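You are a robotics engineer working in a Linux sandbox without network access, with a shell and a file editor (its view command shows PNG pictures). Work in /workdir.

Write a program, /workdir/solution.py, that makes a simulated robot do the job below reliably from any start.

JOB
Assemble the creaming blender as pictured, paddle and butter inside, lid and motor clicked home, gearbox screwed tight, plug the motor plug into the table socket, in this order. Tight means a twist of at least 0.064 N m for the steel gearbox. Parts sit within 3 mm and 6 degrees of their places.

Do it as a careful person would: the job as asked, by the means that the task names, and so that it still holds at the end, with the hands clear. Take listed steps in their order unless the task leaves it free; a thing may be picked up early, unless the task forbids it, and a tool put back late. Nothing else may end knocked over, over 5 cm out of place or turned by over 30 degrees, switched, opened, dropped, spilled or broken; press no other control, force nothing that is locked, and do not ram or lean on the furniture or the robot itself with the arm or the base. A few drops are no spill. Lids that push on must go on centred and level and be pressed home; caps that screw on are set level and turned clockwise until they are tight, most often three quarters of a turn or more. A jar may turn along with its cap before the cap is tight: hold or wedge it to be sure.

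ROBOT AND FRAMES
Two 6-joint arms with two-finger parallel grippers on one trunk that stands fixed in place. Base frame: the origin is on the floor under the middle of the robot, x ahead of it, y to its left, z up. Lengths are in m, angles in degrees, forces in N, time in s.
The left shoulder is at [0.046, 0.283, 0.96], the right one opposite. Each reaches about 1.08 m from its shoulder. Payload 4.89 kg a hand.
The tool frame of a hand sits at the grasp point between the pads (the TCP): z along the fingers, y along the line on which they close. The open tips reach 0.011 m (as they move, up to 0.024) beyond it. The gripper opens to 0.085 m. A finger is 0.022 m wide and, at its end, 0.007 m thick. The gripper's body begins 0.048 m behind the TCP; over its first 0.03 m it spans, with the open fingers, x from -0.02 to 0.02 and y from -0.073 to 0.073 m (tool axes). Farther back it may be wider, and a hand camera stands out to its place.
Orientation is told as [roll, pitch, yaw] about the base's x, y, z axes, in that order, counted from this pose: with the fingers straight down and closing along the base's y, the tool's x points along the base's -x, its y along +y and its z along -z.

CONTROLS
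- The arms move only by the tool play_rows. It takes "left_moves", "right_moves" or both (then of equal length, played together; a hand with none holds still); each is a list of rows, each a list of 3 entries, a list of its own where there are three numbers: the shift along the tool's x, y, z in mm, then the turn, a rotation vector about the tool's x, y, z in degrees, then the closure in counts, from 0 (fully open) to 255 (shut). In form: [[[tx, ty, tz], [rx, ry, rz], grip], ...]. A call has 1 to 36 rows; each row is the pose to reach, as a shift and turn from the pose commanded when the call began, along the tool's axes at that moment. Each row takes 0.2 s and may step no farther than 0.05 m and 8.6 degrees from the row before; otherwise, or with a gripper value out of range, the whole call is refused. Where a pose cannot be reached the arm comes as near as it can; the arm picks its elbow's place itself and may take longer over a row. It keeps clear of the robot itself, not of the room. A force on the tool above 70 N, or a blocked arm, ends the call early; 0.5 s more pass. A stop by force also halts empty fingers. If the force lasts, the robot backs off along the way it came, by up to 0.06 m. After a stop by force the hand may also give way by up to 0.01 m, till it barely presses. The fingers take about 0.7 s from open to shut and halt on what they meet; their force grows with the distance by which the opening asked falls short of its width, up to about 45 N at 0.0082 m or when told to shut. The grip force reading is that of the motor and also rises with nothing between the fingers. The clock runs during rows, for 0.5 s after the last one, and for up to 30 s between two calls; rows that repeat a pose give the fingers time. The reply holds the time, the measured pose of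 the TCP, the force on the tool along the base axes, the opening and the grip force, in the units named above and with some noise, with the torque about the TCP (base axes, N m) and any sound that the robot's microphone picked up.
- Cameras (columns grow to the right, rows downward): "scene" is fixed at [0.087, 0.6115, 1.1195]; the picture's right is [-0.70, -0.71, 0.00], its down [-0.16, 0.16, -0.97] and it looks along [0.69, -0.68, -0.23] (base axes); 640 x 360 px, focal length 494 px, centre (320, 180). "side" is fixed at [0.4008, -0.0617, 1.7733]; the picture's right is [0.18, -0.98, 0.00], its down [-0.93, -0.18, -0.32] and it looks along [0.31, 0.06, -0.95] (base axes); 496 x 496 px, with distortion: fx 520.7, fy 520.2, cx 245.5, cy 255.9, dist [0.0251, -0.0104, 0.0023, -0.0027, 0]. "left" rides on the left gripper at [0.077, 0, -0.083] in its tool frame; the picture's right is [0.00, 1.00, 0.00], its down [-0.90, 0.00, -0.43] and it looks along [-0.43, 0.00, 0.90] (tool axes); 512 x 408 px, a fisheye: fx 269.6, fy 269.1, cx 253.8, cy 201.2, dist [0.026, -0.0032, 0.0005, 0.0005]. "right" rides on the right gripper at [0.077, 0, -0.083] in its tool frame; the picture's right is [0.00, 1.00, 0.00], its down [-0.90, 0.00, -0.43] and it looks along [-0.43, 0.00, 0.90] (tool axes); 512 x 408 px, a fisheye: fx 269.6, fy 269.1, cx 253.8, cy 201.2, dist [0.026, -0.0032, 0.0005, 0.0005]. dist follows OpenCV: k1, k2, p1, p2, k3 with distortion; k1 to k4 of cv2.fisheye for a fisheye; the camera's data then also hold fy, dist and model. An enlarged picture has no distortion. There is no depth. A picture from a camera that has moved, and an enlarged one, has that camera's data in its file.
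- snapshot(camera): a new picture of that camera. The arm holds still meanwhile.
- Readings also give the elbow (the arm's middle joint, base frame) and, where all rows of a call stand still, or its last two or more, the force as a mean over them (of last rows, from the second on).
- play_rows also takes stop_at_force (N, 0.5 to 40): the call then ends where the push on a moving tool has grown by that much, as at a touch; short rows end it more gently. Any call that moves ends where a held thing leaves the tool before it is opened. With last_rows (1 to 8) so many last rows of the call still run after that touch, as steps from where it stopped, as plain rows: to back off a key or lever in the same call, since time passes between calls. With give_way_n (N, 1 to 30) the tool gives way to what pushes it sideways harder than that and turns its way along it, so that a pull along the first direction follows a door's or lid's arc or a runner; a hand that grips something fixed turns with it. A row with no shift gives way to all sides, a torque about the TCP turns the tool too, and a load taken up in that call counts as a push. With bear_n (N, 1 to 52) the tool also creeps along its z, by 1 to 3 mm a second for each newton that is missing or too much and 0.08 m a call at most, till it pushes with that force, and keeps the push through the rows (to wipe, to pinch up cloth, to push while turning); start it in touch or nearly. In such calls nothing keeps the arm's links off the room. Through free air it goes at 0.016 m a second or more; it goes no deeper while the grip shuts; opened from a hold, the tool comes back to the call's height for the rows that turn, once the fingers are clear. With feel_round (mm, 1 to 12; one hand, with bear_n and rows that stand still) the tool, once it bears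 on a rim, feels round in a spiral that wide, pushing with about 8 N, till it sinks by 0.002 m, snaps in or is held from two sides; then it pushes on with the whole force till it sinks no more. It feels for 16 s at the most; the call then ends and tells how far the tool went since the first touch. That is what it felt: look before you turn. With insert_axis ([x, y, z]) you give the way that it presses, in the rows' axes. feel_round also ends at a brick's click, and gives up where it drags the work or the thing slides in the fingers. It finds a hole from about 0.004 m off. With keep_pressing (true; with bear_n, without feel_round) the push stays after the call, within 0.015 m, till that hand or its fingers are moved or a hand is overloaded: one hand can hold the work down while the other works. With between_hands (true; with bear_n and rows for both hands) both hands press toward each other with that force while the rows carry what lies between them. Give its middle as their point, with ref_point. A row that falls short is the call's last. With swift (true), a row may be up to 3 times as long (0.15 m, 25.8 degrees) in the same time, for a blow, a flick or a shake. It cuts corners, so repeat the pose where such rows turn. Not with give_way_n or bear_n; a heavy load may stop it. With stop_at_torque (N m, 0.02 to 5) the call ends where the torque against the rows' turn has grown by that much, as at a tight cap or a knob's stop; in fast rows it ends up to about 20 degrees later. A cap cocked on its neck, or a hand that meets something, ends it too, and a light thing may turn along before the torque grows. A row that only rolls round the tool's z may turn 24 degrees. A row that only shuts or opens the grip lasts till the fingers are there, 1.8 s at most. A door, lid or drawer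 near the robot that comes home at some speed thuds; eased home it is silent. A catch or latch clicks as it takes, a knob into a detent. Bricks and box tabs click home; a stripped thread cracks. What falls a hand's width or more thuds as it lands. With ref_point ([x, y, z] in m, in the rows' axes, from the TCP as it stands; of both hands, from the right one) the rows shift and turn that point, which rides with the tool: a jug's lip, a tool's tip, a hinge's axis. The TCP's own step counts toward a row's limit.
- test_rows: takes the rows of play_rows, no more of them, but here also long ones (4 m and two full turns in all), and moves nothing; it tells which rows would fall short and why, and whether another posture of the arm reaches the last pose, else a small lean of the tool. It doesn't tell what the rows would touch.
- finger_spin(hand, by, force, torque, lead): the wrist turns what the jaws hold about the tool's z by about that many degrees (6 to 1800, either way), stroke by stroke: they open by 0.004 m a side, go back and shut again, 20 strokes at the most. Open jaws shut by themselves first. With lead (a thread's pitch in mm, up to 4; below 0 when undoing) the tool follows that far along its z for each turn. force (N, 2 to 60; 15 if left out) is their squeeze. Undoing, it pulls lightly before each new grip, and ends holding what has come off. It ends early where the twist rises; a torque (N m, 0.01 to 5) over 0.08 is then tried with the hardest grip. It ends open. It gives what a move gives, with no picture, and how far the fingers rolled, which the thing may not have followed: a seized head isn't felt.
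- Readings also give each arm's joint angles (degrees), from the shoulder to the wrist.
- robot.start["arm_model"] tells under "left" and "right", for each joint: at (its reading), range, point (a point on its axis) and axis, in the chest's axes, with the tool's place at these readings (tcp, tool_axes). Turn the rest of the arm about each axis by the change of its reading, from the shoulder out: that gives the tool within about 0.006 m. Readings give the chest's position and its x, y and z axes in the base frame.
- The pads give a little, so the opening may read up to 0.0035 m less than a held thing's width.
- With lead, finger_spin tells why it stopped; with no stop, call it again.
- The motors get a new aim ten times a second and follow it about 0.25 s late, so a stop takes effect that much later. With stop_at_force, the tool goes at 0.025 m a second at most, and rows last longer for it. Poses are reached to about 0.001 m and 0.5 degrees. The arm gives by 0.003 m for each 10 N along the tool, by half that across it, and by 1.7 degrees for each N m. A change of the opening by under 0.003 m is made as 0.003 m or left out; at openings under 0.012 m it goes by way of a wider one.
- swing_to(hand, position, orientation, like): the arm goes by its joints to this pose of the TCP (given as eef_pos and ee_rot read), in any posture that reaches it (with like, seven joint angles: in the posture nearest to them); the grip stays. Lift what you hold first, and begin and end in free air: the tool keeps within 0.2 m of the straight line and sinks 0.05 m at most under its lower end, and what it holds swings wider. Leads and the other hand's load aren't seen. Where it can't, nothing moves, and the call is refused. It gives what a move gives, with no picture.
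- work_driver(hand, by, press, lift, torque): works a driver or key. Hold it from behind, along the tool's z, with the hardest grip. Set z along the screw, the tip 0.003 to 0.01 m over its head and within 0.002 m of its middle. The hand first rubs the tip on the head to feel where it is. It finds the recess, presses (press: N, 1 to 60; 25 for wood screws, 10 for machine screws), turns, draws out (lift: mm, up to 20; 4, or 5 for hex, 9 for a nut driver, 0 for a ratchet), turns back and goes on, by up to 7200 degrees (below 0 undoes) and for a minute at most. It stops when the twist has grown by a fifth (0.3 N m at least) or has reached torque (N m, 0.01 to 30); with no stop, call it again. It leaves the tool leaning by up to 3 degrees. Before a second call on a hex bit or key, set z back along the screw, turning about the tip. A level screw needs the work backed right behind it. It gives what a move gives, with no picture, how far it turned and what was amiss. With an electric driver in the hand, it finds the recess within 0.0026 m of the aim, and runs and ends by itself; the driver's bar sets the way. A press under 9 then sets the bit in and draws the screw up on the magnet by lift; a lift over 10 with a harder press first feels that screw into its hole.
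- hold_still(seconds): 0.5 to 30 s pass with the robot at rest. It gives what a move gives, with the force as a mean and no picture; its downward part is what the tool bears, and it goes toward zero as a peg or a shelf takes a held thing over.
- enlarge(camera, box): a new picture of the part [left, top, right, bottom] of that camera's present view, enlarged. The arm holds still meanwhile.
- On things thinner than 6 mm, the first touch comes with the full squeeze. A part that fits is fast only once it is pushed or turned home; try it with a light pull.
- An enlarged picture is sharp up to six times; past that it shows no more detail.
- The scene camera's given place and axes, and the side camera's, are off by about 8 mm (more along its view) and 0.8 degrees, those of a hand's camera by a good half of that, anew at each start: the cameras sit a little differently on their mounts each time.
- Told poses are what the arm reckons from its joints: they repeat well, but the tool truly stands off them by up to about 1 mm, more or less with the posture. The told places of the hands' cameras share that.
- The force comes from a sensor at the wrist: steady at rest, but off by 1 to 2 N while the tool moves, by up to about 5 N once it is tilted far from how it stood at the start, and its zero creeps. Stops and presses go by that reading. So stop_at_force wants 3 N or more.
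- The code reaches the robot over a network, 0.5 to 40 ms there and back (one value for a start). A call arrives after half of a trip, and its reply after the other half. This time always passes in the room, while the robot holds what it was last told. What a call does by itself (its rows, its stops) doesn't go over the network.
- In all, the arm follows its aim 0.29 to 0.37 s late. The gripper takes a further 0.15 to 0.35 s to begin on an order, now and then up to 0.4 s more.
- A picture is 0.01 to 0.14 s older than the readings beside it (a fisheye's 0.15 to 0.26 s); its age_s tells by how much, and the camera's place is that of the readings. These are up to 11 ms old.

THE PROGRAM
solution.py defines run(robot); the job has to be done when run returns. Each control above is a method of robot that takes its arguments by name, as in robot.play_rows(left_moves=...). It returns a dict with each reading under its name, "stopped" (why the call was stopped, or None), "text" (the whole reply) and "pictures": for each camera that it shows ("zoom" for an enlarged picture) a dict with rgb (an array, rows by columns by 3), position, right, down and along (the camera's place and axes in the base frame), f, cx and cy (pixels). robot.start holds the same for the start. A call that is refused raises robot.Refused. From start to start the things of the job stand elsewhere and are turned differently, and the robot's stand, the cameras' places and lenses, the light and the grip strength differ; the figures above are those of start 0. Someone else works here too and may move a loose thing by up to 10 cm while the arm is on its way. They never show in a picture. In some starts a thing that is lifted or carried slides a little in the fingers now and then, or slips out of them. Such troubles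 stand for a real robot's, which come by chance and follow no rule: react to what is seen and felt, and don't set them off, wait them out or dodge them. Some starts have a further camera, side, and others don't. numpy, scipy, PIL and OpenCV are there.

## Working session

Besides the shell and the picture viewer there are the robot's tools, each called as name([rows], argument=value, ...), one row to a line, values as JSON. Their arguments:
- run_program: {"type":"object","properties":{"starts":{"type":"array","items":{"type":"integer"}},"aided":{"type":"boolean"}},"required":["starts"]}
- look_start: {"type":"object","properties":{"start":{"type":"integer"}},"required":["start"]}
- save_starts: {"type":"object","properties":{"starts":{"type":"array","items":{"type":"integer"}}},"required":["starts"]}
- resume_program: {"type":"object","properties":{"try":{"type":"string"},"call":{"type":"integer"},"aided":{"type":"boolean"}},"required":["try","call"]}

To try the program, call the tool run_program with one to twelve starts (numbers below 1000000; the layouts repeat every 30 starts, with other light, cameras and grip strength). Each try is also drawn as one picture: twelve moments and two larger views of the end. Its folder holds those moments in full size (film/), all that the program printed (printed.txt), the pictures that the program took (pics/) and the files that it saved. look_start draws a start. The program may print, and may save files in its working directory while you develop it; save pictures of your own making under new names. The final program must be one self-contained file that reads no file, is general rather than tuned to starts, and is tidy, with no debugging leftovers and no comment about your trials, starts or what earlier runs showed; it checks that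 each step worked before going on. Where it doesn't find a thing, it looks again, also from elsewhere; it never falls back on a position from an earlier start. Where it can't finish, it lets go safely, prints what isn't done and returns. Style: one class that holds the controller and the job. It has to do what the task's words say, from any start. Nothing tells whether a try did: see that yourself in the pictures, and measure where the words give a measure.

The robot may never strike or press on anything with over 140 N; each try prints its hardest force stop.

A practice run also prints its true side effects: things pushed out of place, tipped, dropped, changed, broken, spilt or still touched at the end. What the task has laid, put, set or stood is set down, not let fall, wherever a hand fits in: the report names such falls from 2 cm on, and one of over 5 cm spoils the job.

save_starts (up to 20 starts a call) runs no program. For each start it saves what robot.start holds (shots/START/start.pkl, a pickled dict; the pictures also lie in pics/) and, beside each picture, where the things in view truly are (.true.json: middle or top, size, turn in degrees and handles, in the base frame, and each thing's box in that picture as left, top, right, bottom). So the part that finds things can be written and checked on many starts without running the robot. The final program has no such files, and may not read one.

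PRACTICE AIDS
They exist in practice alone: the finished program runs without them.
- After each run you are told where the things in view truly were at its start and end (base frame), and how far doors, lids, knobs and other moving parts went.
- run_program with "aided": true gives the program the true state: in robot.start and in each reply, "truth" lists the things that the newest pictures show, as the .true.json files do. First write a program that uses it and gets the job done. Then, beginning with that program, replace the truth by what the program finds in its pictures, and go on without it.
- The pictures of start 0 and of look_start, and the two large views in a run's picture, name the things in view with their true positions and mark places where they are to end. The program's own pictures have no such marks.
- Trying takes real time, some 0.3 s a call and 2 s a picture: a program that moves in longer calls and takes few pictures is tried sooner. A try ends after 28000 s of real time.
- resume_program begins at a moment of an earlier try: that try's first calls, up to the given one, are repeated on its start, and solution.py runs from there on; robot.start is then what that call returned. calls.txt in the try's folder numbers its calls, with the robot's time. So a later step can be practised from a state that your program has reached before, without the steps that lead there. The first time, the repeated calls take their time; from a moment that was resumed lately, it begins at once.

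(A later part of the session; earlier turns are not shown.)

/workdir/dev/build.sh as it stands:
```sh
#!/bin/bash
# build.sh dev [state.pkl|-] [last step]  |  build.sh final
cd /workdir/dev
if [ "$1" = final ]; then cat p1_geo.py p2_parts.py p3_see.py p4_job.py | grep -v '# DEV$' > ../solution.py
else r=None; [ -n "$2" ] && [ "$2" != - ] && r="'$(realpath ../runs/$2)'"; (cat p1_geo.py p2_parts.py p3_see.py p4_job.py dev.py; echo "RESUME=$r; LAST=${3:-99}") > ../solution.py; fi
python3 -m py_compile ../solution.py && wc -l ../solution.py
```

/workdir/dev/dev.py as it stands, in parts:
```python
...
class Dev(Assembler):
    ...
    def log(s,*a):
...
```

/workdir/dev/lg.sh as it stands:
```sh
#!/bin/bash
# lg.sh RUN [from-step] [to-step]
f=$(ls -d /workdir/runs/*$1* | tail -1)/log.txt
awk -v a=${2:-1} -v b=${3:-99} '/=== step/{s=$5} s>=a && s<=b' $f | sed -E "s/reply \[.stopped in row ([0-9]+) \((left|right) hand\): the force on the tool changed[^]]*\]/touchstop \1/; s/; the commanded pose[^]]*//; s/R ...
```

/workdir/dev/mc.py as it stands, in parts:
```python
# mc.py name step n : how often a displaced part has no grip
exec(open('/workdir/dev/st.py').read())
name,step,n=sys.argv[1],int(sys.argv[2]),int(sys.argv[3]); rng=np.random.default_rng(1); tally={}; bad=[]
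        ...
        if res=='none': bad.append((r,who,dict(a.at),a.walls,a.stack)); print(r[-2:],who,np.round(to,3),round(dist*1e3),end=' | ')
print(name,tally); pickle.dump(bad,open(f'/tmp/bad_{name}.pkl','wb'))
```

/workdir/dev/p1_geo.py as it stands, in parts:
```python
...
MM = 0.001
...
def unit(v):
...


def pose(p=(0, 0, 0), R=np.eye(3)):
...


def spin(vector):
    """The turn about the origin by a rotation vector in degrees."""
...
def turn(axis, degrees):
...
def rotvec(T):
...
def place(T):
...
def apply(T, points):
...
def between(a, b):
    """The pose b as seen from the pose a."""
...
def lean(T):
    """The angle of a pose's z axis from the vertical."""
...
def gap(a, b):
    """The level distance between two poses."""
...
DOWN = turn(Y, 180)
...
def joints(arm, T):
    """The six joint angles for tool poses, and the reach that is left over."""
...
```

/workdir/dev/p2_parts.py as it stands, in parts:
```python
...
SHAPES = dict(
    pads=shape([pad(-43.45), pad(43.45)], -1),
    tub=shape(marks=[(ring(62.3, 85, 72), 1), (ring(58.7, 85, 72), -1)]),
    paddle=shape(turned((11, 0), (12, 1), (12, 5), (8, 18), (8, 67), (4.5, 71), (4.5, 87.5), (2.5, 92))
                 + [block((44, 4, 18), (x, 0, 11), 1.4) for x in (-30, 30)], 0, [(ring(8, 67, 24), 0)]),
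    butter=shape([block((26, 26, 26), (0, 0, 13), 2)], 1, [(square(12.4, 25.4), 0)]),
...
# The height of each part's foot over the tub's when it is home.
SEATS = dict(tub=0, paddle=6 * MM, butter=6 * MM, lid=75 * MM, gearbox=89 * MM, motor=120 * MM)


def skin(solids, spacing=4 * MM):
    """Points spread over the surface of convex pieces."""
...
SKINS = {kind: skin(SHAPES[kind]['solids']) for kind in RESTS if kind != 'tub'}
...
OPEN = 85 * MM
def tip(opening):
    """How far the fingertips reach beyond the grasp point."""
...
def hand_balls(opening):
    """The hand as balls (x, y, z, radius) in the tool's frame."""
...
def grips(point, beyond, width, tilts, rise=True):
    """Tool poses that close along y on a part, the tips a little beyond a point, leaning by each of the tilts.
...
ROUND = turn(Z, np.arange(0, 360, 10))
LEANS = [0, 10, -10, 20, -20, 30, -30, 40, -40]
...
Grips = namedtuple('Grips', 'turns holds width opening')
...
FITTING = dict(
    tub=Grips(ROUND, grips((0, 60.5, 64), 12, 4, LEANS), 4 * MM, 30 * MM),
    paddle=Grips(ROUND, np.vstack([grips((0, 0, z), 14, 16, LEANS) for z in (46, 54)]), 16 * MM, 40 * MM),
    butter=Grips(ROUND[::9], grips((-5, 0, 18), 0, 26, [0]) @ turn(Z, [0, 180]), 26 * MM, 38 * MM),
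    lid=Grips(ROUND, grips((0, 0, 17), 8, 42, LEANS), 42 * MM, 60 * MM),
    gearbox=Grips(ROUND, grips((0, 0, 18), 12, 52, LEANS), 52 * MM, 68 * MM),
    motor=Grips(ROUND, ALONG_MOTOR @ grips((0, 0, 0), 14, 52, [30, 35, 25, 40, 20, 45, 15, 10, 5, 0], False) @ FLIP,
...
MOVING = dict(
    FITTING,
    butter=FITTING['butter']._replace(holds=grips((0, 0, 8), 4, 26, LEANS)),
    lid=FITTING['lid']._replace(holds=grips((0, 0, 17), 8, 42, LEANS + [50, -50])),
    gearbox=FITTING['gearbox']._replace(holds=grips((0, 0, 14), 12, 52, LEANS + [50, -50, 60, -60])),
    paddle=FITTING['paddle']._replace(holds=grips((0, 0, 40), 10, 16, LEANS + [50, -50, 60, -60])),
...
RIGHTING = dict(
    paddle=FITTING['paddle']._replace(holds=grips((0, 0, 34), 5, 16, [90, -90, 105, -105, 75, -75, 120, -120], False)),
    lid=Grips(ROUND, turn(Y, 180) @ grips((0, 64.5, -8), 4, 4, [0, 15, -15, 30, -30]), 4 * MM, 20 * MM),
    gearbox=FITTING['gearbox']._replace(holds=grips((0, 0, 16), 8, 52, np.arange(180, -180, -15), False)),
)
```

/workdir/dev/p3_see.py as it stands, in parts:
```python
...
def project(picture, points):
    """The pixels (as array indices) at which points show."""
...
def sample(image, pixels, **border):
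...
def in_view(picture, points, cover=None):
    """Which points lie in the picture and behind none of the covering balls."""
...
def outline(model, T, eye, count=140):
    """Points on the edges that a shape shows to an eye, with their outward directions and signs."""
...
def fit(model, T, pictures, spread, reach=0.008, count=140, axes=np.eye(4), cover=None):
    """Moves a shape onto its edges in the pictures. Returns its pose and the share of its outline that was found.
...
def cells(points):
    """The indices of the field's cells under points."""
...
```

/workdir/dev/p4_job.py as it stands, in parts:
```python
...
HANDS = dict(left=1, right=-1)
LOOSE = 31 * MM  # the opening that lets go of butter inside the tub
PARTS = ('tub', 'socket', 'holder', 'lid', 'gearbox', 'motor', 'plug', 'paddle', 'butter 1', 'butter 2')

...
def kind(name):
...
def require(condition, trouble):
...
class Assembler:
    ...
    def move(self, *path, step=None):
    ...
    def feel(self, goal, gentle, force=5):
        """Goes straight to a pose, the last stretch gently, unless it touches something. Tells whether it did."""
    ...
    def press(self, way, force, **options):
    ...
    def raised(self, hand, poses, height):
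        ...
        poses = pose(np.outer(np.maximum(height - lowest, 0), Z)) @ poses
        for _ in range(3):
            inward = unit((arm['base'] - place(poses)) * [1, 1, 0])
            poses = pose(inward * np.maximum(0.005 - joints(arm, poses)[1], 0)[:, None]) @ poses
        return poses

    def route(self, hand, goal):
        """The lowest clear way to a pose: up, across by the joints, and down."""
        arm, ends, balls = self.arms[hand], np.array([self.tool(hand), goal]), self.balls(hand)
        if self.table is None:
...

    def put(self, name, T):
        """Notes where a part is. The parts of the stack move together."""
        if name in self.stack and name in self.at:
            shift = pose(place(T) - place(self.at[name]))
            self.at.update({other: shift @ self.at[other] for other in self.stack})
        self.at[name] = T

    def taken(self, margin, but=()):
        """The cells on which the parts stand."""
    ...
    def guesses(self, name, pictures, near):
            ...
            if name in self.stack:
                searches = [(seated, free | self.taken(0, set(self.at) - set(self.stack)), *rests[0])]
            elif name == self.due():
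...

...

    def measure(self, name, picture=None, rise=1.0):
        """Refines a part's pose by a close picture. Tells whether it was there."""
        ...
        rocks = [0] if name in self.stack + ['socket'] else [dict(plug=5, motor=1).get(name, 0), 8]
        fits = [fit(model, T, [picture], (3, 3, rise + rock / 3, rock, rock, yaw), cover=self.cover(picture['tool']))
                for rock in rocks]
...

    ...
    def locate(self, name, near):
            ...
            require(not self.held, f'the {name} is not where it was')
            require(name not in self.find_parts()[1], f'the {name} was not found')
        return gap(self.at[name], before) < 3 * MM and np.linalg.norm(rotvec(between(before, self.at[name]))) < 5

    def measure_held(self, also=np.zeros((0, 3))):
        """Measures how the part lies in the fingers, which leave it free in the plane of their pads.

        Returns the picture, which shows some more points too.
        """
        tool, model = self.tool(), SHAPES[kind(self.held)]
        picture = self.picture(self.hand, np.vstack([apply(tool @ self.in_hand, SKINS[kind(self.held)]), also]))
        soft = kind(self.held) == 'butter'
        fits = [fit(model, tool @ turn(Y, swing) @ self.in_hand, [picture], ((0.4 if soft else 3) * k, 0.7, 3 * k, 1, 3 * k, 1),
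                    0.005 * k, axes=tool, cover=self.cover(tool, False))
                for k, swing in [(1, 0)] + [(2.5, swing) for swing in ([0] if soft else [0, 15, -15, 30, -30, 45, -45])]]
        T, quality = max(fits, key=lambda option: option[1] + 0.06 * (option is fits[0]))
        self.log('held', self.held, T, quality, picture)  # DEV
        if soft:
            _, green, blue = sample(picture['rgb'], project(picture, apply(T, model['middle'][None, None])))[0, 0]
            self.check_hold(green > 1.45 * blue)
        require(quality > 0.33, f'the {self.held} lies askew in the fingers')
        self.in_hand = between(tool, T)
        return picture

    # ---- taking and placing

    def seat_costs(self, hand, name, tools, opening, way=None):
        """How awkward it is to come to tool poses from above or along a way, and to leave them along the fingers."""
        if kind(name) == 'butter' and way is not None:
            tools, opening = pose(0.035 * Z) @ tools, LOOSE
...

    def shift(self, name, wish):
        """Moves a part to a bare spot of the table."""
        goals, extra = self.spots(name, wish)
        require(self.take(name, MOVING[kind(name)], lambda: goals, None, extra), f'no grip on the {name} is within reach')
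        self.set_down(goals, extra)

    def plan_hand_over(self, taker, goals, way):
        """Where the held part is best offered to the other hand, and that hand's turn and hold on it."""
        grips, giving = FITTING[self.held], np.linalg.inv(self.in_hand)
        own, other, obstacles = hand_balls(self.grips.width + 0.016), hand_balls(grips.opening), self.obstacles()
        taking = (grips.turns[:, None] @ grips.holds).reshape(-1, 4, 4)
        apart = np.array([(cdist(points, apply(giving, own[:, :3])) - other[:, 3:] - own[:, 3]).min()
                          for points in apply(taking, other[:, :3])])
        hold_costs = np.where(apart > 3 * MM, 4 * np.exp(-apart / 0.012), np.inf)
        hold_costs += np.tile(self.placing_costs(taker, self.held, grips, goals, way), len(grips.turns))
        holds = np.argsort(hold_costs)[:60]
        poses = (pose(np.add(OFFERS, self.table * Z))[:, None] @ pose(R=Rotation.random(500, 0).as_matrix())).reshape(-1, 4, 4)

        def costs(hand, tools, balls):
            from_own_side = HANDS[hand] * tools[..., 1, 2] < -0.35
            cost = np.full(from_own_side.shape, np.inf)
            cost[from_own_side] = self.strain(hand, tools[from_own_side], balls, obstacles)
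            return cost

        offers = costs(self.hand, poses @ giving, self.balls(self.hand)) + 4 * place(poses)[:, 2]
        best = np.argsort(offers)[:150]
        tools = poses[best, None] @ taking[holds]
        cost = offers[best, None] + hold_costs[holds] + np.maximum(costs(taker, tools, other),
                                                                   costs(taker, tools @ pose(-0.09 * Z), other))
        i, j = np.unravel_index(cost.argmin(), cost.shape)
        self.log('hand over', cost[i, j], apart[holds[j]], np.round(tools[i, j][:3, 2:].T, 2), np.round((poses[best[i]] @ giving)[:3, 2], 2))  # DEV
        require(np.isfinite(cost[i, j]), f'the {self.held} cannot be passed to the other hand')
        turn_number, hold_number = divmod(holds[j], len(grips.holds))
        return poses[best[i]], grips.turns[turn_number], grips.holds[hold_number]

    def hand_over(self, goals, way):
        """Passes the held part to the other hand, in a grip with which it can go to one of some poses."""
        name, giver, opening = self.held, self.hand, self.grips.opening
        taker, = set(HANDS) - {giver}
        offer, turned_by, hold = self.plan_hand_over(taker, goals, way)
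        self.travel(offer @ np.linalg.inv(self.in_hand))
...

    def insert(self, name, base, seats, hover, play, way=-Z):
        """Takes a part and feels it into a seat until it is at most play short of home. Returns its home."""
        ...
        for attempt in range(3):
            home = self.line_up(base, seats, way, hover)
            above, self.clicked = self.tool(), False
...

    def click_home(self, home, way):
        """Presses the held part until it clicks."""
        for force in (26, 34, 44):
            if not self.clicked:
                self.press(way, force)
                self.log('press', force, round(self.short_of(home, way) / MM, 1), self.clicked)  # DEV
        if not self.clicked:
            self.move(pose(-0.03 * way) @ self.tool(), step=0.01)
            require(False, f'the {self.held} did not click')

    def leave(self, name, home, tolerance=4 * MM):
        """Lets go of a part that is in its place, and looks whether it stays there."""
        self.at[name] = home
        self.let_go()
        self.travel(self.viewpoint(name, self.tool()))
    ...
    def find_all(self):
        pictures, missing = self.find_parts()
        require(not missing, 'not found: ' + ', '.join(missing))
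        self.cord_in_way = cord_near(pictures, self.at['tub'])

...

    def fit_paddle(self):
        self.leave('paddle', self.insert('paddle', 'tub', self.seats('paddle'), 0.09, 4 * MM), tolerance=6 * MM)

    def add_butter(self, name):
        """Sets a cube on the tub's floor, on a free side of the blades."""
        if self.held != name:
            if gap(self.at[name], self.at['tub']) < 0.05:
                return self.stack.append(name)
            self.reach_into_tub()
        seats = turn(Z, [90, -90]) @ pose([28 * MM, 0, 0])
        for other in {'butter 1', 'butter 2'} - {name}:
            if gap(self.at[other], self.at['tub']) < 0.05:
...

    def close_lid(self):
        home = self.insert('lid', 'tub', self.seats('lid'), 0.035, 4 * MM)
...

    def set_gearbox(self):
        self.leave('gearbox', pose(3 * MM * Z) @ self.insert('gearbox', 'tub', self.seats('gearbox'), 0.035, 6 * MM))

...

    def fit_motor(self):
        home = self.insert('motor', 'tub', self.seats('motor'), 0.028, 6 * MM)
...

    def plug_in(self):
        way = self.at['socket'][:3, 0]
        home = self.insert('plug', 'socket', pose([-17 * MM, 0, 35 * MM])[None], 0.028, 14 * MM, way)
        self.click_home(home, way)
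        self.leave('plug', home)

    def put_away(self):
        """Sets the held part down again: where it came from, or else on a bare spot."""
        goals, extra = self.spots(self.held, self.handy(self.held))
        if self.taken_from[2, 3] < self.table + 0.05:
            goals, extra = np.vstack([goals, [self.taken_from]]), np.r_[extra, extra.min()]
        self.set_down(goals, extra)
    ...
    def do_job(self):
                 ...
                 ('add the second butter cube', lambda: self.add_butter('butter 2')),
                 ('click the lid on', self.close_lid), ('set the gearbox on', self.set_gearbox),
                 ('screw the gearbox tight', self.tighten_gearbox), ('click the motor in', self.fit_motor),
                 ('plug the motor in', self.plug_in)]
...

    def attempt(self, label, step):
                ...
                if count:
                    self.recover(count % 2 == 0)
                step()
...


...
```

View /tmp/a.png

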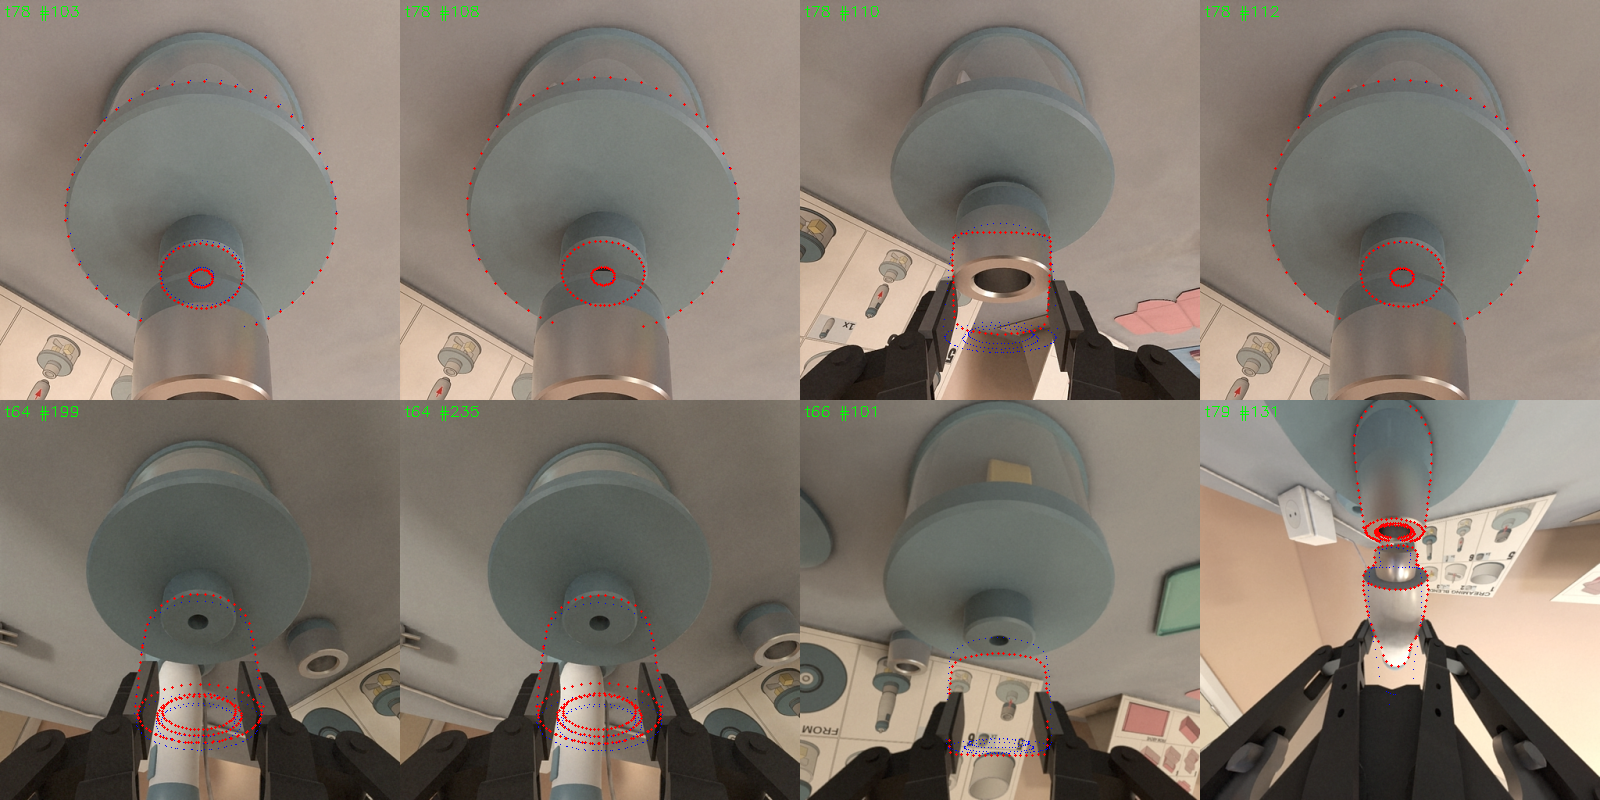

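```bash
cd /workdir; cat > dev/sub.py <<'E'
p1,p2,p3,p4=['/workdir/dev/'+f for f in('p1_geo.py','p2_parts.py','p3_see.py','p4_job.py')]
def sub(f,a,b):
    s=open(f).read(); assert s.count(a)==1,(s.count(a),a); open(f,'w').write(s.replace(a,b))
def method(name,new,f=p4):
    """replace a whole method (or add text instead of it)"""
    import re
    s=open(f).read(); ind='    ' if f==p4 else ''
    m=re.search(r'^%sdef %s\(.*?(?=^%s(def |# ----)|^\S|\Z)'%(ind,name,ind),s,re.S|re.M) if ind else re.search(r'^def %s\(.*?\n\n\n|^def %s\(.*\Z'%(name,name),s,re.S|re.M)
    assert m,name
    open(f,'w').write(s[:m.start()]+(new.strip('\n')+('\n\n' if ind else '\n\n\n') if new.strip() else '')+s[m.end():])
E
python3 - <<'E'
exec(open('/workdir/dev/sub.py').read())
sub(p2,"gearbox=Grips(ROUND, grips((0, 0, 18), 12, 52, LEANS)","gearbox=Grips(ROUND, grips((0, 0, 6), 12, 52, LEANS)")
sub(p2,"grips((0, 0, 14), 12, 52, LEANS + [50","grips((0, 0, 6), 10, 52, LEANS + [50")
method('put','''
    def put(self, name, T):
        """Notes where a part is. The parts of the stack move together."""
        if name in self.stack and name in self.at:
            shift = pose(place(T) - place(self.at[name]))
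            self.at.update({other: shift @ self.at[other] for other in self.stack})
        self.at[name] = pose(place(T)) if name == 'tub' else T
''')
method('measure_held','''
    def measure_held(self, also=np.zeros((0, 3))):
        """Measures how the part lies in the fingers, which let it slide and swing in the plane of their pads.

        Returns the picture, which shows some more points too.
        """
        tool, model = self.tool(), SHAPES[kind(self.held)]
        picture = self.picture(self.hand, np.vstack([apply(tool @ self.in_hand, SKINS[kind(self.held)]), also]))
        soft, cover, quality = kind(self.held) == 'butter', self.cover(tool, False), -1
        starts = [(2.5, slide, swing) for slide in (0, 0.012, 0.024) for swing in (0, 15, -15, 30, -30, 45, -45)]
        for k, slide, swing in [(1, 0, 0)] + starts[:1 if soft else None]:
            found = fit(model, pose(-slide * Z) @ tool @ turn(Y, swing) @ self.in_hand, [picture],
                        ((0.4 if soft else 3) * k, 0.7, 3 * k, 1, 3 * k, 1), 0.005 * k, axes=tool, cover=cover)
            if found[1] > quality + 0.04:
                T, quality = found
            if quality > 0.56:
                break
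        self.log('held', self.held, T, quality, picture)  # DEV
        if soft:
            _, green, blue = sample(picture['rgb'], project(picture, apply(T, model['middle'][None, None])))[0, 0]
            self.check_hold(green > 1.45 * blue)
        require(quality > 0.36, f'the {self.held} lies askew in the fingers')
        self.in_hand = between(tool, T)
        return picture
''')
method('shift','''
    def shift(self, name, wish):
        """Moves a part to a bare spot of the table, or pushes it free if no grip gets at it."""
        goals, extra = self.spots(name, wish)
        if self.take(name, MOVING[kind(name)], lambda: goals, None, extra):
            self.set_down(goals, extra)
        else:
            self.nudge(name, wish)

    def plan_push(self, name, wish):
        """The hand, the first pose and the shift of the push that gives a part the most room."""
        skin, balls = apply(self.at[name], SKINS[kind(name)]), hand_balls(0)
        everything, others = self.obstacles(), self.obstacles(self.stack if name == 'tub' else [name])
        middle, best = skin.mean(0) * [1, 1, 0], (np.inf, None)
        for along in ROUND[::2]:
            way, side = along[:3, :2].T
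            shifts = np.outer(np.arange(0, 0.11, 0.01), way)
            swept = skin[::5] + shifts[:, None]
            clear = others.query(swept, distance_upper_bound=0.1)[0].min(1)
            free = np.cumprod((clear > min(clear[0], 5 * MM) - 2 * MM) & self.extent[cells(swept)].all(1))
            gain = np.where(free, 8 * np.exp(-clear / 0.025) + wish(pose(shifts) @ self.at[name]), np.inf)[2:]
            for height in [h for h in (0.005, 0.014, 0.035, 0.048) if h < np.ptp(skin[:, 2]) - 5 * MM and free[2]]:
                met = skin[(np.abs((skin - middle) @ side) < 0.011) & (skin[:, 2] > self.table + height)]
                back = ((met - middle) @ way).min(initial=0) - PUSH_GAP
                tools = pose(middle + back * way + (self.table + height) * Z) @ along @ PUSHES
                shift = shifts[2 + gain.argmin()] + 0.008 * way
                stages = [(tools, everything), (tools @ pose(-0.06 * Z), everything),
                          (pose(shift / 2) @ tools, others), (pose(shift) @ tools, others)]
                for hand in HANDS:
                    cost = np.max([self.strain(hand, poses, balls, near) for poses, near in stages], 0)
                    best = min(best, (gain.min() + cost.min() + 60 * height, (hand, tools[cost.argmin()], shift)),
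                               key=lambda option: option[0])
        require(best[1], f'the {name} is out of reach')
        self.log('push', name, round(best[0], 2), best[1][0], place(best[1][1]), best[1][1][:3, 2], best[1][2])  # DEV
        return best[1]

    def nudge(self, name, wish):
        """Pushes a part over the table with the shut fingertips."""
        hand, start, shift = self.plan_push(name, wish)
        self.use(hand)
        self.openings[hand] = OPEN
        if self.locate(name, start @ pose(-0.1 * Z)):
            self.set_opening(0)
            self.travel(start @ pose(-0.06 * Z))
            if not self.feel(start, 0):
                self.feel(pose(shift) @ start, 0, 15)
                self.put(name, pose((place(self.tool()) - place(start)) * [1, 1, 0] - 0.008 * unit(shift)) @ self.at[name])
                self.move(pose(-5 * MM * unit(shift)) @ self.tool())
            self.move(self.tool() @ pose(-0.1 * Z))
            self.openings[hand] = OPEN
            self.locate(name, self.tool())
''')
sub(p4,"PARTS = (","PUSH_GAP = 16 * MM  # between a part and the middle of the fingertips when a push begins\nPARTS = (")
open(p2,'a').write('''
# The poses of the shut hand for a push along x, the fingertips at the origin.
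PUSHES = (spin([(a, b, 0) for a in (0, 18, -18, 36, -36) for b in (0, 18, -18, 36)])[:, None]
          @ ROUND[::9] @ DOWN @ pose(-tip(0) * Z)).reshape(-1, 4, 4)
''')
sub(p4,'''        for _ in range(3):
            if self.held == name or self.take(name, FITTING[kind(name)], goals, way):
                return
            if name in RIGHTING and lean(self.at[name]) > 45:
                require(self.take(name, RIGHTING[name]), f'no grip on the fallen {name} is within reach')
                return self.hand_over(goals(), way)
            self.shift(name, self.handy(name))
''','''        for _ in range(5):
            if self.take(name, FITTING[kind(name)], goals, way):
                return
            if name not in RIGHTING or lean(self.at[name]) < 45:
                self.shift(name, self.handy(name))
            elif self.take(name, RIGHTING[name]):
                return self.hand_over(goals(), way)
            else:
                self.nudge(name, self.handy(name))
''')
method('line_up','''
    def line_up(self, base, seats, way, hover, extra=0):
        """Brings the held part to hover before the best of its seats on a base. Returns its pose when home there."""
        sight, located = self.top() if base == 'tub' else base, False
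        aim = lambda: pose(-hover * way) @ self.at[base] @ seat @ np.linalg.inv(self.in_hand)
        for _ in range(9):
            seat = seats[self.choose_goal(self.at[base] @ seats, way, extra)]
            if not located:
                located = self.locate(sight, aim())
                continue
            self.travel(aim())
            view = self.view(self.hand, self.tool())
            points = outline(SHAPES[sight], self.at[sight], place(view['eye']))[0]
            seen = in_view(view, points, self.cover(self.tool()))
            picture = self.measure_held(points[seen])
            located = seen.mean() < 0.5 or self.measure(sight, picture)
            off = between(self.tool(), aim())
            if located and np.linalg.norm(place(off)) < 2.5 * MM and np.linalg.norm(rotvec(off)) < 2:
                self.move(aim())
                return self.at[base] @ seat
        require(False, f'the {self.held} could not be lined up with the {sight}')
''')
sub(p4,"def insert(self, name, base, seats, hover, play, way=-Z):","def insert(self, name, base, seats, hover, play, way=-Z, extra=0):")
sub(p4,"home = self.line_up(base, seats, way, hover)","home = self.line_up(base, seats, way, hover, extra)")
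method('click_home','''
    def click_home(self, home, way):
        """Presses the held part until it clicks, and lets go of it."""
        for force in (26, 34, 44):
            if not self.clicked:
                self.press(way, force)
                self.log('press', force, round(self.short_of(home, way) / MM, 1), self.clicked)  # DEV
        name = self.held
        if not self.clicked:
            self.move(pose(-0.03 * way) @ self.tool(), step=0.01)
            require(False, f'the {name} did not click')
        self.at[name] = home
        self.let_go()
''')
method('leave','''
    def leave(self, name, home):
        """Lets go of a part that rests on the stack, and looks whether it stays there."""
        self.at[name] = home
        self.let_go()
        self.confirm(name)

    def confirm(self, name):
        """Looks whether a part sits on the stack, which may have slid a little with it, and adds it to the stack."""
        home = self.at[name]
        self.travel(self.viewpoint(name, self.tool()))
        require(self.measure(name, rise=3) or self.look_around(name), f'the {name} is not in its place')
        if name == 'paddle':
            self.locate('tub', self.tool())
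        T = self.at[name]
        require(abs(T[2, 3] - home[2, 3]) < 4 * MM and lean(T) < 6
                and gap(T, self.at['tub']) < (5 * MM if name == 'paddle' else 15 * MM), f'the {name} is not in its place')
        self.at[name] = pose(place(home), (T if name == 'paddle' else home)[:3, :3])
        self.at[name][:2, 3] = place(self.at['tub'])[:2]
        self.stack.append(name)
        self.put(name, pose([*place(T)[:2], home[2, 3]], self.at[name][:3, :3]))
''')
E
grep -n "def reach_into_tub" dev/p4_job.py
```

```text
724:    def reach_into_tub(self):
```

```bash
cd /workdir; python3 - <<'E'
exec(open('/workdir/dev/sub.py').read())
method('confirm','')
method('click_home','''
    def click_home(self, home, way):
        """Presses the held part until it clicks."""
        for force in (26, 34, 44):
            if not self.clicked:
                self.press(way, force)
                self.log('press', force, round(self.short_of(home, way) / MM, 1), self.clicked)  # DEV
        if not self.clicked:
            self.move(pose(-0.03 * way) @ self.tool(), step=0.01)
            require(False, f'the {self.held} did not click')
''')
method('leave','''
    def leave(self, name, home):
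        """Lets go of a part that is in its place on the stack, and looks whether it stays there."""
        self.at[name] = home
        self.stack.append(name)
        self.let_go()
        self.locate(name, self.tool())

    def leave_loose(self, name, home):
        """The same for a part that nothing holds in its place."""
        try:
            self.leave(name, home)
            if name == 'paddle':
                foot = self.at[name]
                self.locate('tub', self.tool())
                require(gap(foot, self.at['tub']) < 5 * MM, 'the paddle is not on its pin')
        except RuntimeError:
            self.stack.remove(name)
            raise
''')
sub(p4,"""            require(name not in self.find_parts()[1], f'the {name} was not found')
""","""            pictures, missing = self.find_parts()
            require(self.detect(name, pictures) if name in self.stack else name not in missing, f'the {name} was not found')
""")
sub(p4,"def measure(self, name, picture=None, rise=1.0):","def measure(self, name, picture=None):")
sub(p4,"(3, 3, rise + rock / 3,","(3, 3, 1 + rock / 3,")
sub(p4,"searches = [(seated, free | self.taken(0, set(self.at) - set(self.stack)), *rests[0])]","searches = [(seated, free | self.taken(0, set(self.at) - set(self.stack)), pose(), *rests[0][1:])]")
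method('reach_into_tub','''
    def butter_slack(self, poses):
        """The reach to spare, straight down over some poses, of the hand that gets at the butter."""
        cubes = [self.at[name] for name in CUBES if name not in self.stack]
        arm = min(self.arms.values(), key=lambda arm: max(gap(T, pose(arm['base'])) for T in cubes))
        return joints(arm, pose(place(poses) + 0.15 * Z) @ DOWN)[1]

    def reach_into_tub(self):
        """Moves the tub nearer if the butter could not be put into it where it stands."""
        tub, fitted = self.at['tub'], 'paddle' in self.stack
        if self.butter_slack(self.at['paddle'] @ BESIDE_BLADES if fitted else tub[None]).min() < (0.007 if fitted else 0.011):
            self.shift('tub', lambda T: np.where(self.butter_slack(T) > (0.04 if fitted else 0.015), 0, np.inf)
                       + 8 * gap(T, tub) + 5 * gap(T, self.at['socket']))
''')
method('fit_paddle','''
    def fit_paddle(self):
        """Sets the paddle on its pin, turned so that both sides of its blades are within reach."""
        seats = self.seats('paddle')
        slack = self.butter_slack((self.at['tub'] @ seats)[:, None] @ BESIDE_BLADES).min(1)
        extra = 300 * np.maximum(0.012 - slack, 0)
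        self.leave_loose('paddle', self.insert('paddle', 'tub', seats, 0.09, 4 * MM, extra=extra))
''')
sub(p4,"""        if self.held != name:
            if gap(self.at[name], self.at['tub']) < 0.05:
                return self.stack.append(name)
            self.reach_into_tub()
        seats = turn(Z, [90, -90]) @ pose([28 * MM, 0, 0])
        for other in {'butter 1', 'butter 2'} - {name}:""","""        if gap(self.at[name], self.at['tub']) < 0.05:
            return self.stack.append(name)
        self.reach_into_tub()
        seats = BESIDE_BLADES
        for other in set(CUBES) - {name}:""")
sub(p4,"PARTS = ('tub', 'socket', 'holder', 'lid', 'gearbox', 'motor', 'plug', 'paddle', 'butter 1', 'butter 2')","CUBES = ('butter 1', 'butter 2')\nPARTS = ('tub', 'socket', 'holder', 'lid', 'gearbox', 'motor', 'plug', 'paddle', *CUBES)")
sub(p2,"gearbox=89 * MM, motor=120 * MM)\n","gearbox=89 * MM, motor=120 * MM)\nBESIDE_BLADES = turn(Z, [90, -90]) @ pose(28 * MM * X)  # the cubes' places, seen from the paddle\nPLUGGED = pose([-17 * MM, 0, 35 * MM])  # the plug's place, seen from the socket\n")
method('close_lid','''
    def click_on(self, name, hover, play):
        if name not in self.stack:
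            home = self.insert(name, 'tub', self.seats(name), hover, play)
            self.click_home(home, -Z)
            self.leave(name, home)
''')
method('fit_motor','')
sub(p4,"self.leave('gearbox', pose(3 * MM * Z) @ self.insert('gearbox', 'tub', self.seats('gearbox'), 0.035, 6 * MM))","self.leave_loose('gearbox', pose(3 * MM * Z) @ self.insert('gearbox', 'tub', self.seats('gearbox'), 0.045, 6 * MM))")
method('plug_in','''
    def plug_in(self):
        way, off = self.at['socket'][:3, 0], lambda: place(between(self.at['socket'] @ PLUGGED, self.at['plug']))
        if np.linalg.norm(off()) > 4 * MM:
            home = self.insert('plug', 'socket', PLUGGED[None], 0.028, 14 * MM, way)
            self.click_home(home, way)
            self.at['plug'] = home
            self.let_go()
        self.locate('plug', self.at['plug'] @ FITTING['plug'].holds[0] @ pose(-0.05 * Z))
        require(np.linalg.norm(off()) < 4 * MM, 'the plug is not in the socket')
''')
method('recover','''
    def recover(self):
        """After a trouble: puts away what is held and looks at everything anew."""
        if self.held:
            self.put_away()
        if self.table is not None:
            self.find_parts()
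''')
sub(p4,"self.recover(count % 2 == 0)","self.recover()")
sub(p4,"('click the lid on', self.close_lid)","('click the lid on', lambda: self.click_on('lid', 0.035, 4 * MM))")
sub(p4,"('click the motor in', self.fit_motor)","('click the motor in', lambda: self.click_on('motor', 0.028, 6 * MM))")
E
dev/build.sh dev -; cat > /tmp/x.py <<'E'
exec(open('/workdir/dev/st.py').read())
a=load('015_start77',1); a.walls=a.walls+0.45*(a.walls[:,2:]-a.table)*X
def sh(name,wish):
    g,e=a.spots(name,wish); print(place(g[::18])[:5],e[::18][:5]); print(a.choose_grip(name,MOVING[name],g,None,e) is not None)
a.shift=sh; print(a.butter_slack(a.at['tub'])); a.reach_into_tub()
for name in ['plug','motor','gearbox']:
  for r,who,at,walls,stack in pickle.load(open(f'/tmp/bad_{name}.pkl','rb'))[::1+3*(name=='plug')]:
    a=load(r,8); a.at,a.walls,a.stack=at,walls,stack; t=time.time(); log=a.log
    for k in range(3):
        try: h,s,d=a.plan_push(name,a.handy(name))
        except RuntimeError as e: print(r,name,place(a.at[name]),e); break
        a.put(name,pose(d-0.008*unit(d))@a.at[name]); a.log=lambda *x:None; ok=a.choose_grip(name,MOVING[name]); a.log=log
        if ok: print('   ok %.0fs'%(time.time()-t)); break
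E
python3 /tmp/x.py
```

```text
1577 ../solution.py
-0.021984699812810815
[[0.94   0.376  0.7389]
 [0.94   0.36   0.7389]
 [0.924  0.392  0.7389]
 [0.94   0.344  0.7389]
 [0.94   0.392  0.7389]] [6.5039 6.5168 6.6159 6.6264 6.6387]
#19 0s grip tub 6.77 ('left', array([14., 67., 31., 98., 90., 34.]), 0)
True
#158 0s push plug 3.17 right [ 0.9281 -0.2311  0.7677] [ 0.  0. -1.] [ 0.017  -0.0965  0.    ]
   ok 0s
#158 0s push plug 4.77 right [ 0.9242 -0.2296  0.7677] [ 0.  0. -1.] [ 0.0135 -0.0768  0.    ]
   ok 0s
#158 0s push plug 5.42 right [ 0.8941 -0.3218  0.7653] [ 0.0375  0.4282 -0.9029] [0.0521 0.0437 0.    ]
   ok 0s
#123 0s push plug 4.32 right [ 0.8032 -0.1936  0.766 ] [ 0.3043 -0.0537 -0.9511] [-0.0188 -0.1064  0.    ]
   ok 1s
#162 0s push plug 5.45 right [ 0.8796 -0.3396  0.7659] [ 0.2367  0.1986 -0.9511] [0.0827 0.0694 0.    ]
   ok 1s
015_start78 plug [ 0.8364 -0.1723  0.7385] the plug is out of reach
015_start79 plug [ 0.9252 -0.2208  0.7391] the plug is out of reach
#121 0s push plug 4.16 right [ 0.8274 -0.1835  0.7662] [ 0.1986 -0.2367 -0.9511] [-0.0827 -0.0694  0.    ]
   ok 1s
#159 0s push plug 2.28 right [ 0.9262 -0.207   0.7663] [-0.1057  0.2904 -0.9511] [-0.1015 -0.0369  0.    ]
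   ok 0s
#159 0s push plug 4.07 right [ 0.8613 -0.0688  0.7675] [ 0. -0. -1.] [-0.1015 -0.0369  0.    ]
   ok 1s
015_start80 plug [ 0.9308 -0.0985  0.7393] the plug is out of reach
#158 0s push motor 11.52 left [1.0311 0.1565 0.763 ] [ 0.5789 -0.1021 -0.809 ] [-0.0049 -0.0276  0.    ]
#158 0s push motor 8.47 right [ 1.0248 -0.0748  0.7709] [ 0.5189  0.3849 -0.7632] [-0.0188  0.1064  0.    ]
   ok 3s
#118 0s push motor 7.83 left [1.0189 0.1349 0.7719] [ 0.5189 -0.3849 -0.7632] [-0.0153 -0.0867  0.    ]
   ok 2s
#118 0s push motor 8.22 right [ 0.9687 -0.1305  0.7719] [ 0.6193  0.1842 -0.7632] [0.0049 0.0276 0.    ]
#118 0s push motor 7.82 left [1.0128 0.1195 0.7719] [ 0.5189 -0.3849 -0.7632] [-0.0066 -0.0374  0.    ]
   ok 4s
#118 0s push motor 11.43 right [ 0.9446 -0.1151  0.7963] [ 0.3521  0.2465 -0.9029] [0.0049 0.0276 0.    ]
   ok 4s
#118 0s push motor 6.32 right [ 1.0083 -0.0676  0.7719] [ 0.5189  0.3849 -0.7632] [-0.0188  0.1064  0.    ]
   ok 3s
#118 0s push motor 7.58 right [ 1.0572 -0.213   0.7641] [ 0.509   0.2939 -0.809 ] [-0.034   0.0589  0.    ]
   ok 2s
#118 0s push motor 7.23 right [ 1.0075 -0.1074  0.7719] [ 0.5189  0.3849 -0.7632] [-0.0188  0.1064  0.    ]
   ok 3s
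#162 0s push gearbox 5.8 right [ 0.8936 -0.0139  0.7737] [ 0.1816  0.3895 -0.9029] [0.0545 0.0198 0.    ]
   ok 3s
#162 0s push gearbox 6.0 right [ 0.899  -0.0047  0.7737] [ 0.1816  0.3895 -0.9029] [0.0545 0.0198 0.    ]
#162 0s push gearbox 6.63 right [ 0.9852 -0.0149  0.7703] [ 0.5189  0.3849 -0.7632] [-0.0049  0.0276  0.    ]
   ok 5s
#162 0s push gearbox 7.61 left [1.0375 0.0776 0.7925] [ 0.509  -0.2939 -0.809 ] [-0.049  -0.0849  0.    ]
   ok 1s
015_start80 gearbox [ 1.0526 -0.0255  0.7385] the gearbox is out of reach
#159 0s push gearbox 5.44 right [ 1.0146 -0.0857  0.7707] [ 0.4692  0.4442 -0.7632] [ 0.0263 -0.0096  0.    ]
#159 0s push gearbox 7.36 right [ 1.0623 -0.1417  0.7917] [ 0.6193  0.1842 -0.7632] [0.0049 0.0276 0.    ]
015_start80 gearbox [ 1.088  -0.0767  0.7385] the gearbox is out of reach
```

```bash
cd /workdir; dev/build.sh dev 015_start77/state9.pkl; python3 -c "
import pickle; print(pickle.load(open('/workdir/runs/015_start77/state9.pkl','rb'))['calls'])"
```

```text
1577 ../solution.py
153
```

resume_program(try="015_start77", call=153, aided=true)

```text
start 77: the program ran to its end; ended at 514 s after 94 calls; force stops 0; side effects: none; picture: runs/017_start77/film.png
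truly, at the start (base frame, m): round creaming tub middle [0.902, 0.022, 0.782], turned -8.0 degrees; creaming paddle middle [0.651, -0.105, 0.786], turned -144.0 degrees; butter cube middle [0.664, 0.245, 0.757], turned -71.0 degrees; butter cube middle [0.678, 0.193, 0.757], turned -80.0 degrees; creaming tub lid middle [0.825, 0.232, 0.757], turned -19.0 degrees; steel gearbox middle [0.756, -0.065, 0.763], turned -172.0 degrees; blender motor middle [0.762, 0.034, 0.765], turned -35.0 degrees; motor plug middle [0.697, -0.18, 0.749], turned -90.0 degrees; table socket middle [0.846, -0.245, 0.784], turned -90.0 degrees; motor cord middle [0.803, -0.165, 0.766]; butter plate middle [0.671, 0.219, 0.744], turned -76.0 degrees; brownie middle [0.73, 0.38, 0.752], turned -96.0 degrees; motor holder middle [0.91, -0.13, 0.75], turned -90.0 degrees
truly, at the end (base frame, m): round creaming tub middle [0.941, 0.375, 0.782], turned 10.0 degrees; creaming paddle middle [0.941, 0.376, 0.792], turned -112.0 degrees; butter cube middle [0.967, 0.365, 0.759], turned -23.0 degrees; butter cube middle [0.916, 0.386, 0.759], turned 67.0 degrees; creaming tub lid middle [0.941, 0.375, 0.832], turned -14.0 degrees; steel gearbox middle [0.941, 0.375, 0.852], turned 43.0 degrees; blender motor middle [0.941, 0.375, 0.954], turned 179.0 degrees; motor plug middle [0.827, -0.245, 0.784], turned -90.0 degrees; table socket middle [0.846, -0.245, 0.784], turned -90.0 degrees; pink cake box right front ear middle [0.661, 0.551, 0.741], turned to -0.0 degrees (shut 90.0, open 0.0); brownie middle [0.73, 0.38, 0.752], turned -96.0 degrees; pink cake box right inner wall middle [0.733, 0.474, 0.741], turned to 0.0 degrees (shut 90.0, open 0.0); pink cake box right wall top middle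 [0.733, 0.505, 0.741], turned to -0.0 degrees (shut 90.0, open 0.0); butter plate middle [0.671, 0.219, 0.744], turned -76.0 degrees; pink cake box right outer wall middle [0.733, 0.537, 0.741], turned to -0.0 degrees (shut 90.0, open 0.0)
truly, parts that move: pink cake box right inner wall turns from 90 (shut) to 0 (open) degrees: 0 at the start, 0 to 0 on the way, 0 at the end; pink cake box right wall top turns from 90 (shut) to 0 (open) degrees: -0 at the start, -0 to -0 on the way, -0 at the end; pink cake box right outer wall turns from 90 (shut) to 0 (open) degrees: -0 at the start, -0 to -0 on the way, -0 at the end; pink cake box right front ear turns from 90 (shut) to 0 (open) degrees: -0 at the start, -0 to -0 on the way, -0 at the end; pink cake box right lid wing turns from 90 (shut) to 0 (open) degrees: 0 at the start, 0 to 0 on the way, 0 at the end; pink cake box right back ear turns from 90 (shut) to 0 (open) degrees: 0 at the start, 0 to 0 on the way, 0 at the end; pink cake box lid turns from 90 (shut) to 0 (open) degrees: -0 at the start, -0 to -0 on the way, -0 at the end; pink cake box tuck flap turns from 90 (shut) to 0 (open) degrees: -0 at the start, -0 to -0 on the way, -0 at the end
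The blender is assembled and plugged in.
```

```bash
cd /workdir; dev/lg.sh 017_start77 9 9
```

```text
#153 === step 9 plug the motor in
#153 grip plug 2.52 ('right', ([11., 39., 108., 167., 94., 10.]), 20)
#156 measure plug q 0.01 moved [0.5 -0.4 0.5] [-0.2 0.5 -0.2] ERR [-106.7 80.4 0.7] tilt 0.5/90
#159 detect plug 40 [0.34 0.25 0.25 0.24] 6 0
#178 survey 12
#178 detect gearbox 20 [0.23 0.22 0.21 0.21] 2 0
#178 detect socket 5 [0.42 0.25 0.1 0.09] 0 0
#178 detect holder 5 [0.4 0.21 0.18 0.16] 0 0
#178 detect plug 2 [0.58 0.45] 0 0
#178 grip plug inf None
#178 push plug 4.63 right [0.8256 -0.312 0.7669] [0.2676 0.1545 -0.9511] [-0.054 0.0935 0. ]
#180 measure plug q 0.70 moved [0.3 -0.4 -0.5] [-0.5 -1.4 -0.4] ERR [0 -1. -0.5] tilt 1.5/90
#188 measure plug q 0.02 moved [0.7 -0.1 0.4] [-0.9 -0.3 1.2] ERR [-53.7 20.2 -0.1] tilt 2.2/90
#191 detect plug 2 [0.73 0.51] 0 0
#191 grip plug inf None
#191 push plug 3.19 right [0.8364 -0.1736 0.7669] [0.1986 -0.2367 -0.9511] [-0.0827 -0.0694 0. ]
#193 measure plug q 0.75 moved [-0.1 0.5 1.4] [0.5 0.7 -0.1] ERR [-0.5 0.2 1. ] tilt 0.9/90
#201 measure plug q 0.04 moved [2.3 -1. 1.5] [-1.5 -0.9 4.9] ERR [-36. 17.8 2.4] tilt 1.1/90
#204 detect plug 2 [0.72 0.47] 0 0
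#204 grip plug inf None
#204 grip plug 0.52 ('right', ([2., 45., 88., 142., 95., -148.]), 10)
#206 measure plug q 0.73 moved [-0.2 1. 0.5] [-2.2 -1.2 0.7] ERR [-0.2 0.5 -0.2] tilt 2.5/90
#209 grasp plug 0.0361 36.2
#210 lifted [-0.6, -0.4, -0.9] [0.06, -0.11, 0.04] [-0.02 0.04 1. ]
#212 held plug q 0.64 moved [1.1 -0.1 0.3] [0.4 -0.4 0. ] ERR [-0.5 0.2 -0.6] tilt 0.5/92
#215 touchstop 5 [-0.5, 0.8, 0.5]
#217 grip plug 2.08 ('right', ([6., 37., 112., 169., 92., 5.]), 20)
#219 measure plug q 0.72 moved [-0.1 4. 0.7] [-12.8 -2.4 -1.2] ERR [-0.3 -0.6 0.3] tilt 13.2/93
#222 grasp plug 0.0361 36.0
#223 lifted [-0.7, 0.2, -0.6] [-0.03, -0.1, 0.0] [-0.04 0.22 0.97]
#225 measure socket q 0.71 moved [0.5 -0.3 -0.3] [0 0 -0.1] ERR [-0.6 -0.4 -0.7] tilt 0.0/90
#227 held plug q 0.56 moved [-0.8 0. 0.6] [0.2 -2.6 0.1] ERR [0.3 0. -0.4] tilt 2.5/90
#229 held plug q 0.56 moved [0.8 -0.2 -0.1] [-0.1 1.1 -0.2] ERR [-0.1 -0.1 -0.2] tilt 0.9/88
#231 touchstop 8 [-1.1, 0.1, 0.8]
#231 touch plug 17.7
#234 measure socket q 0.70 moved [0.2 0.2 0.6] [0 0 0.1] ERR [-0.4 -0.2 -0.1] tilt 0.0/90
#236 held plug q 0.59 moved [-0.5 0.3 0.3] [0.3 -1. 0.3] ERR [0.1 0.3 0. ] tilt 0.9/89
#238 touchstop 8 [-0.5, 0.1, -0.4]
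#238 touch plug 16.9
#239 reply ['the right tool went since the first touch: [0.0052, -0.0002, 0.0006]', 'stopped in row 10 (right hand): it sank and bears again, or is held from two sides] [
#240 press 26 8.0 False
#241 press 34 7.2 False
#242 reply ['heard: snap'] [-40.9, -2.4, 4.4]
#242 press 44 -1.0 True
#246 measure plug q 0.61 moved [-0.4 0.3 0.3] [0 0.4 0. ] ERR [-0.3 0. 0.2] tilt 0.4/90
#247 end
```

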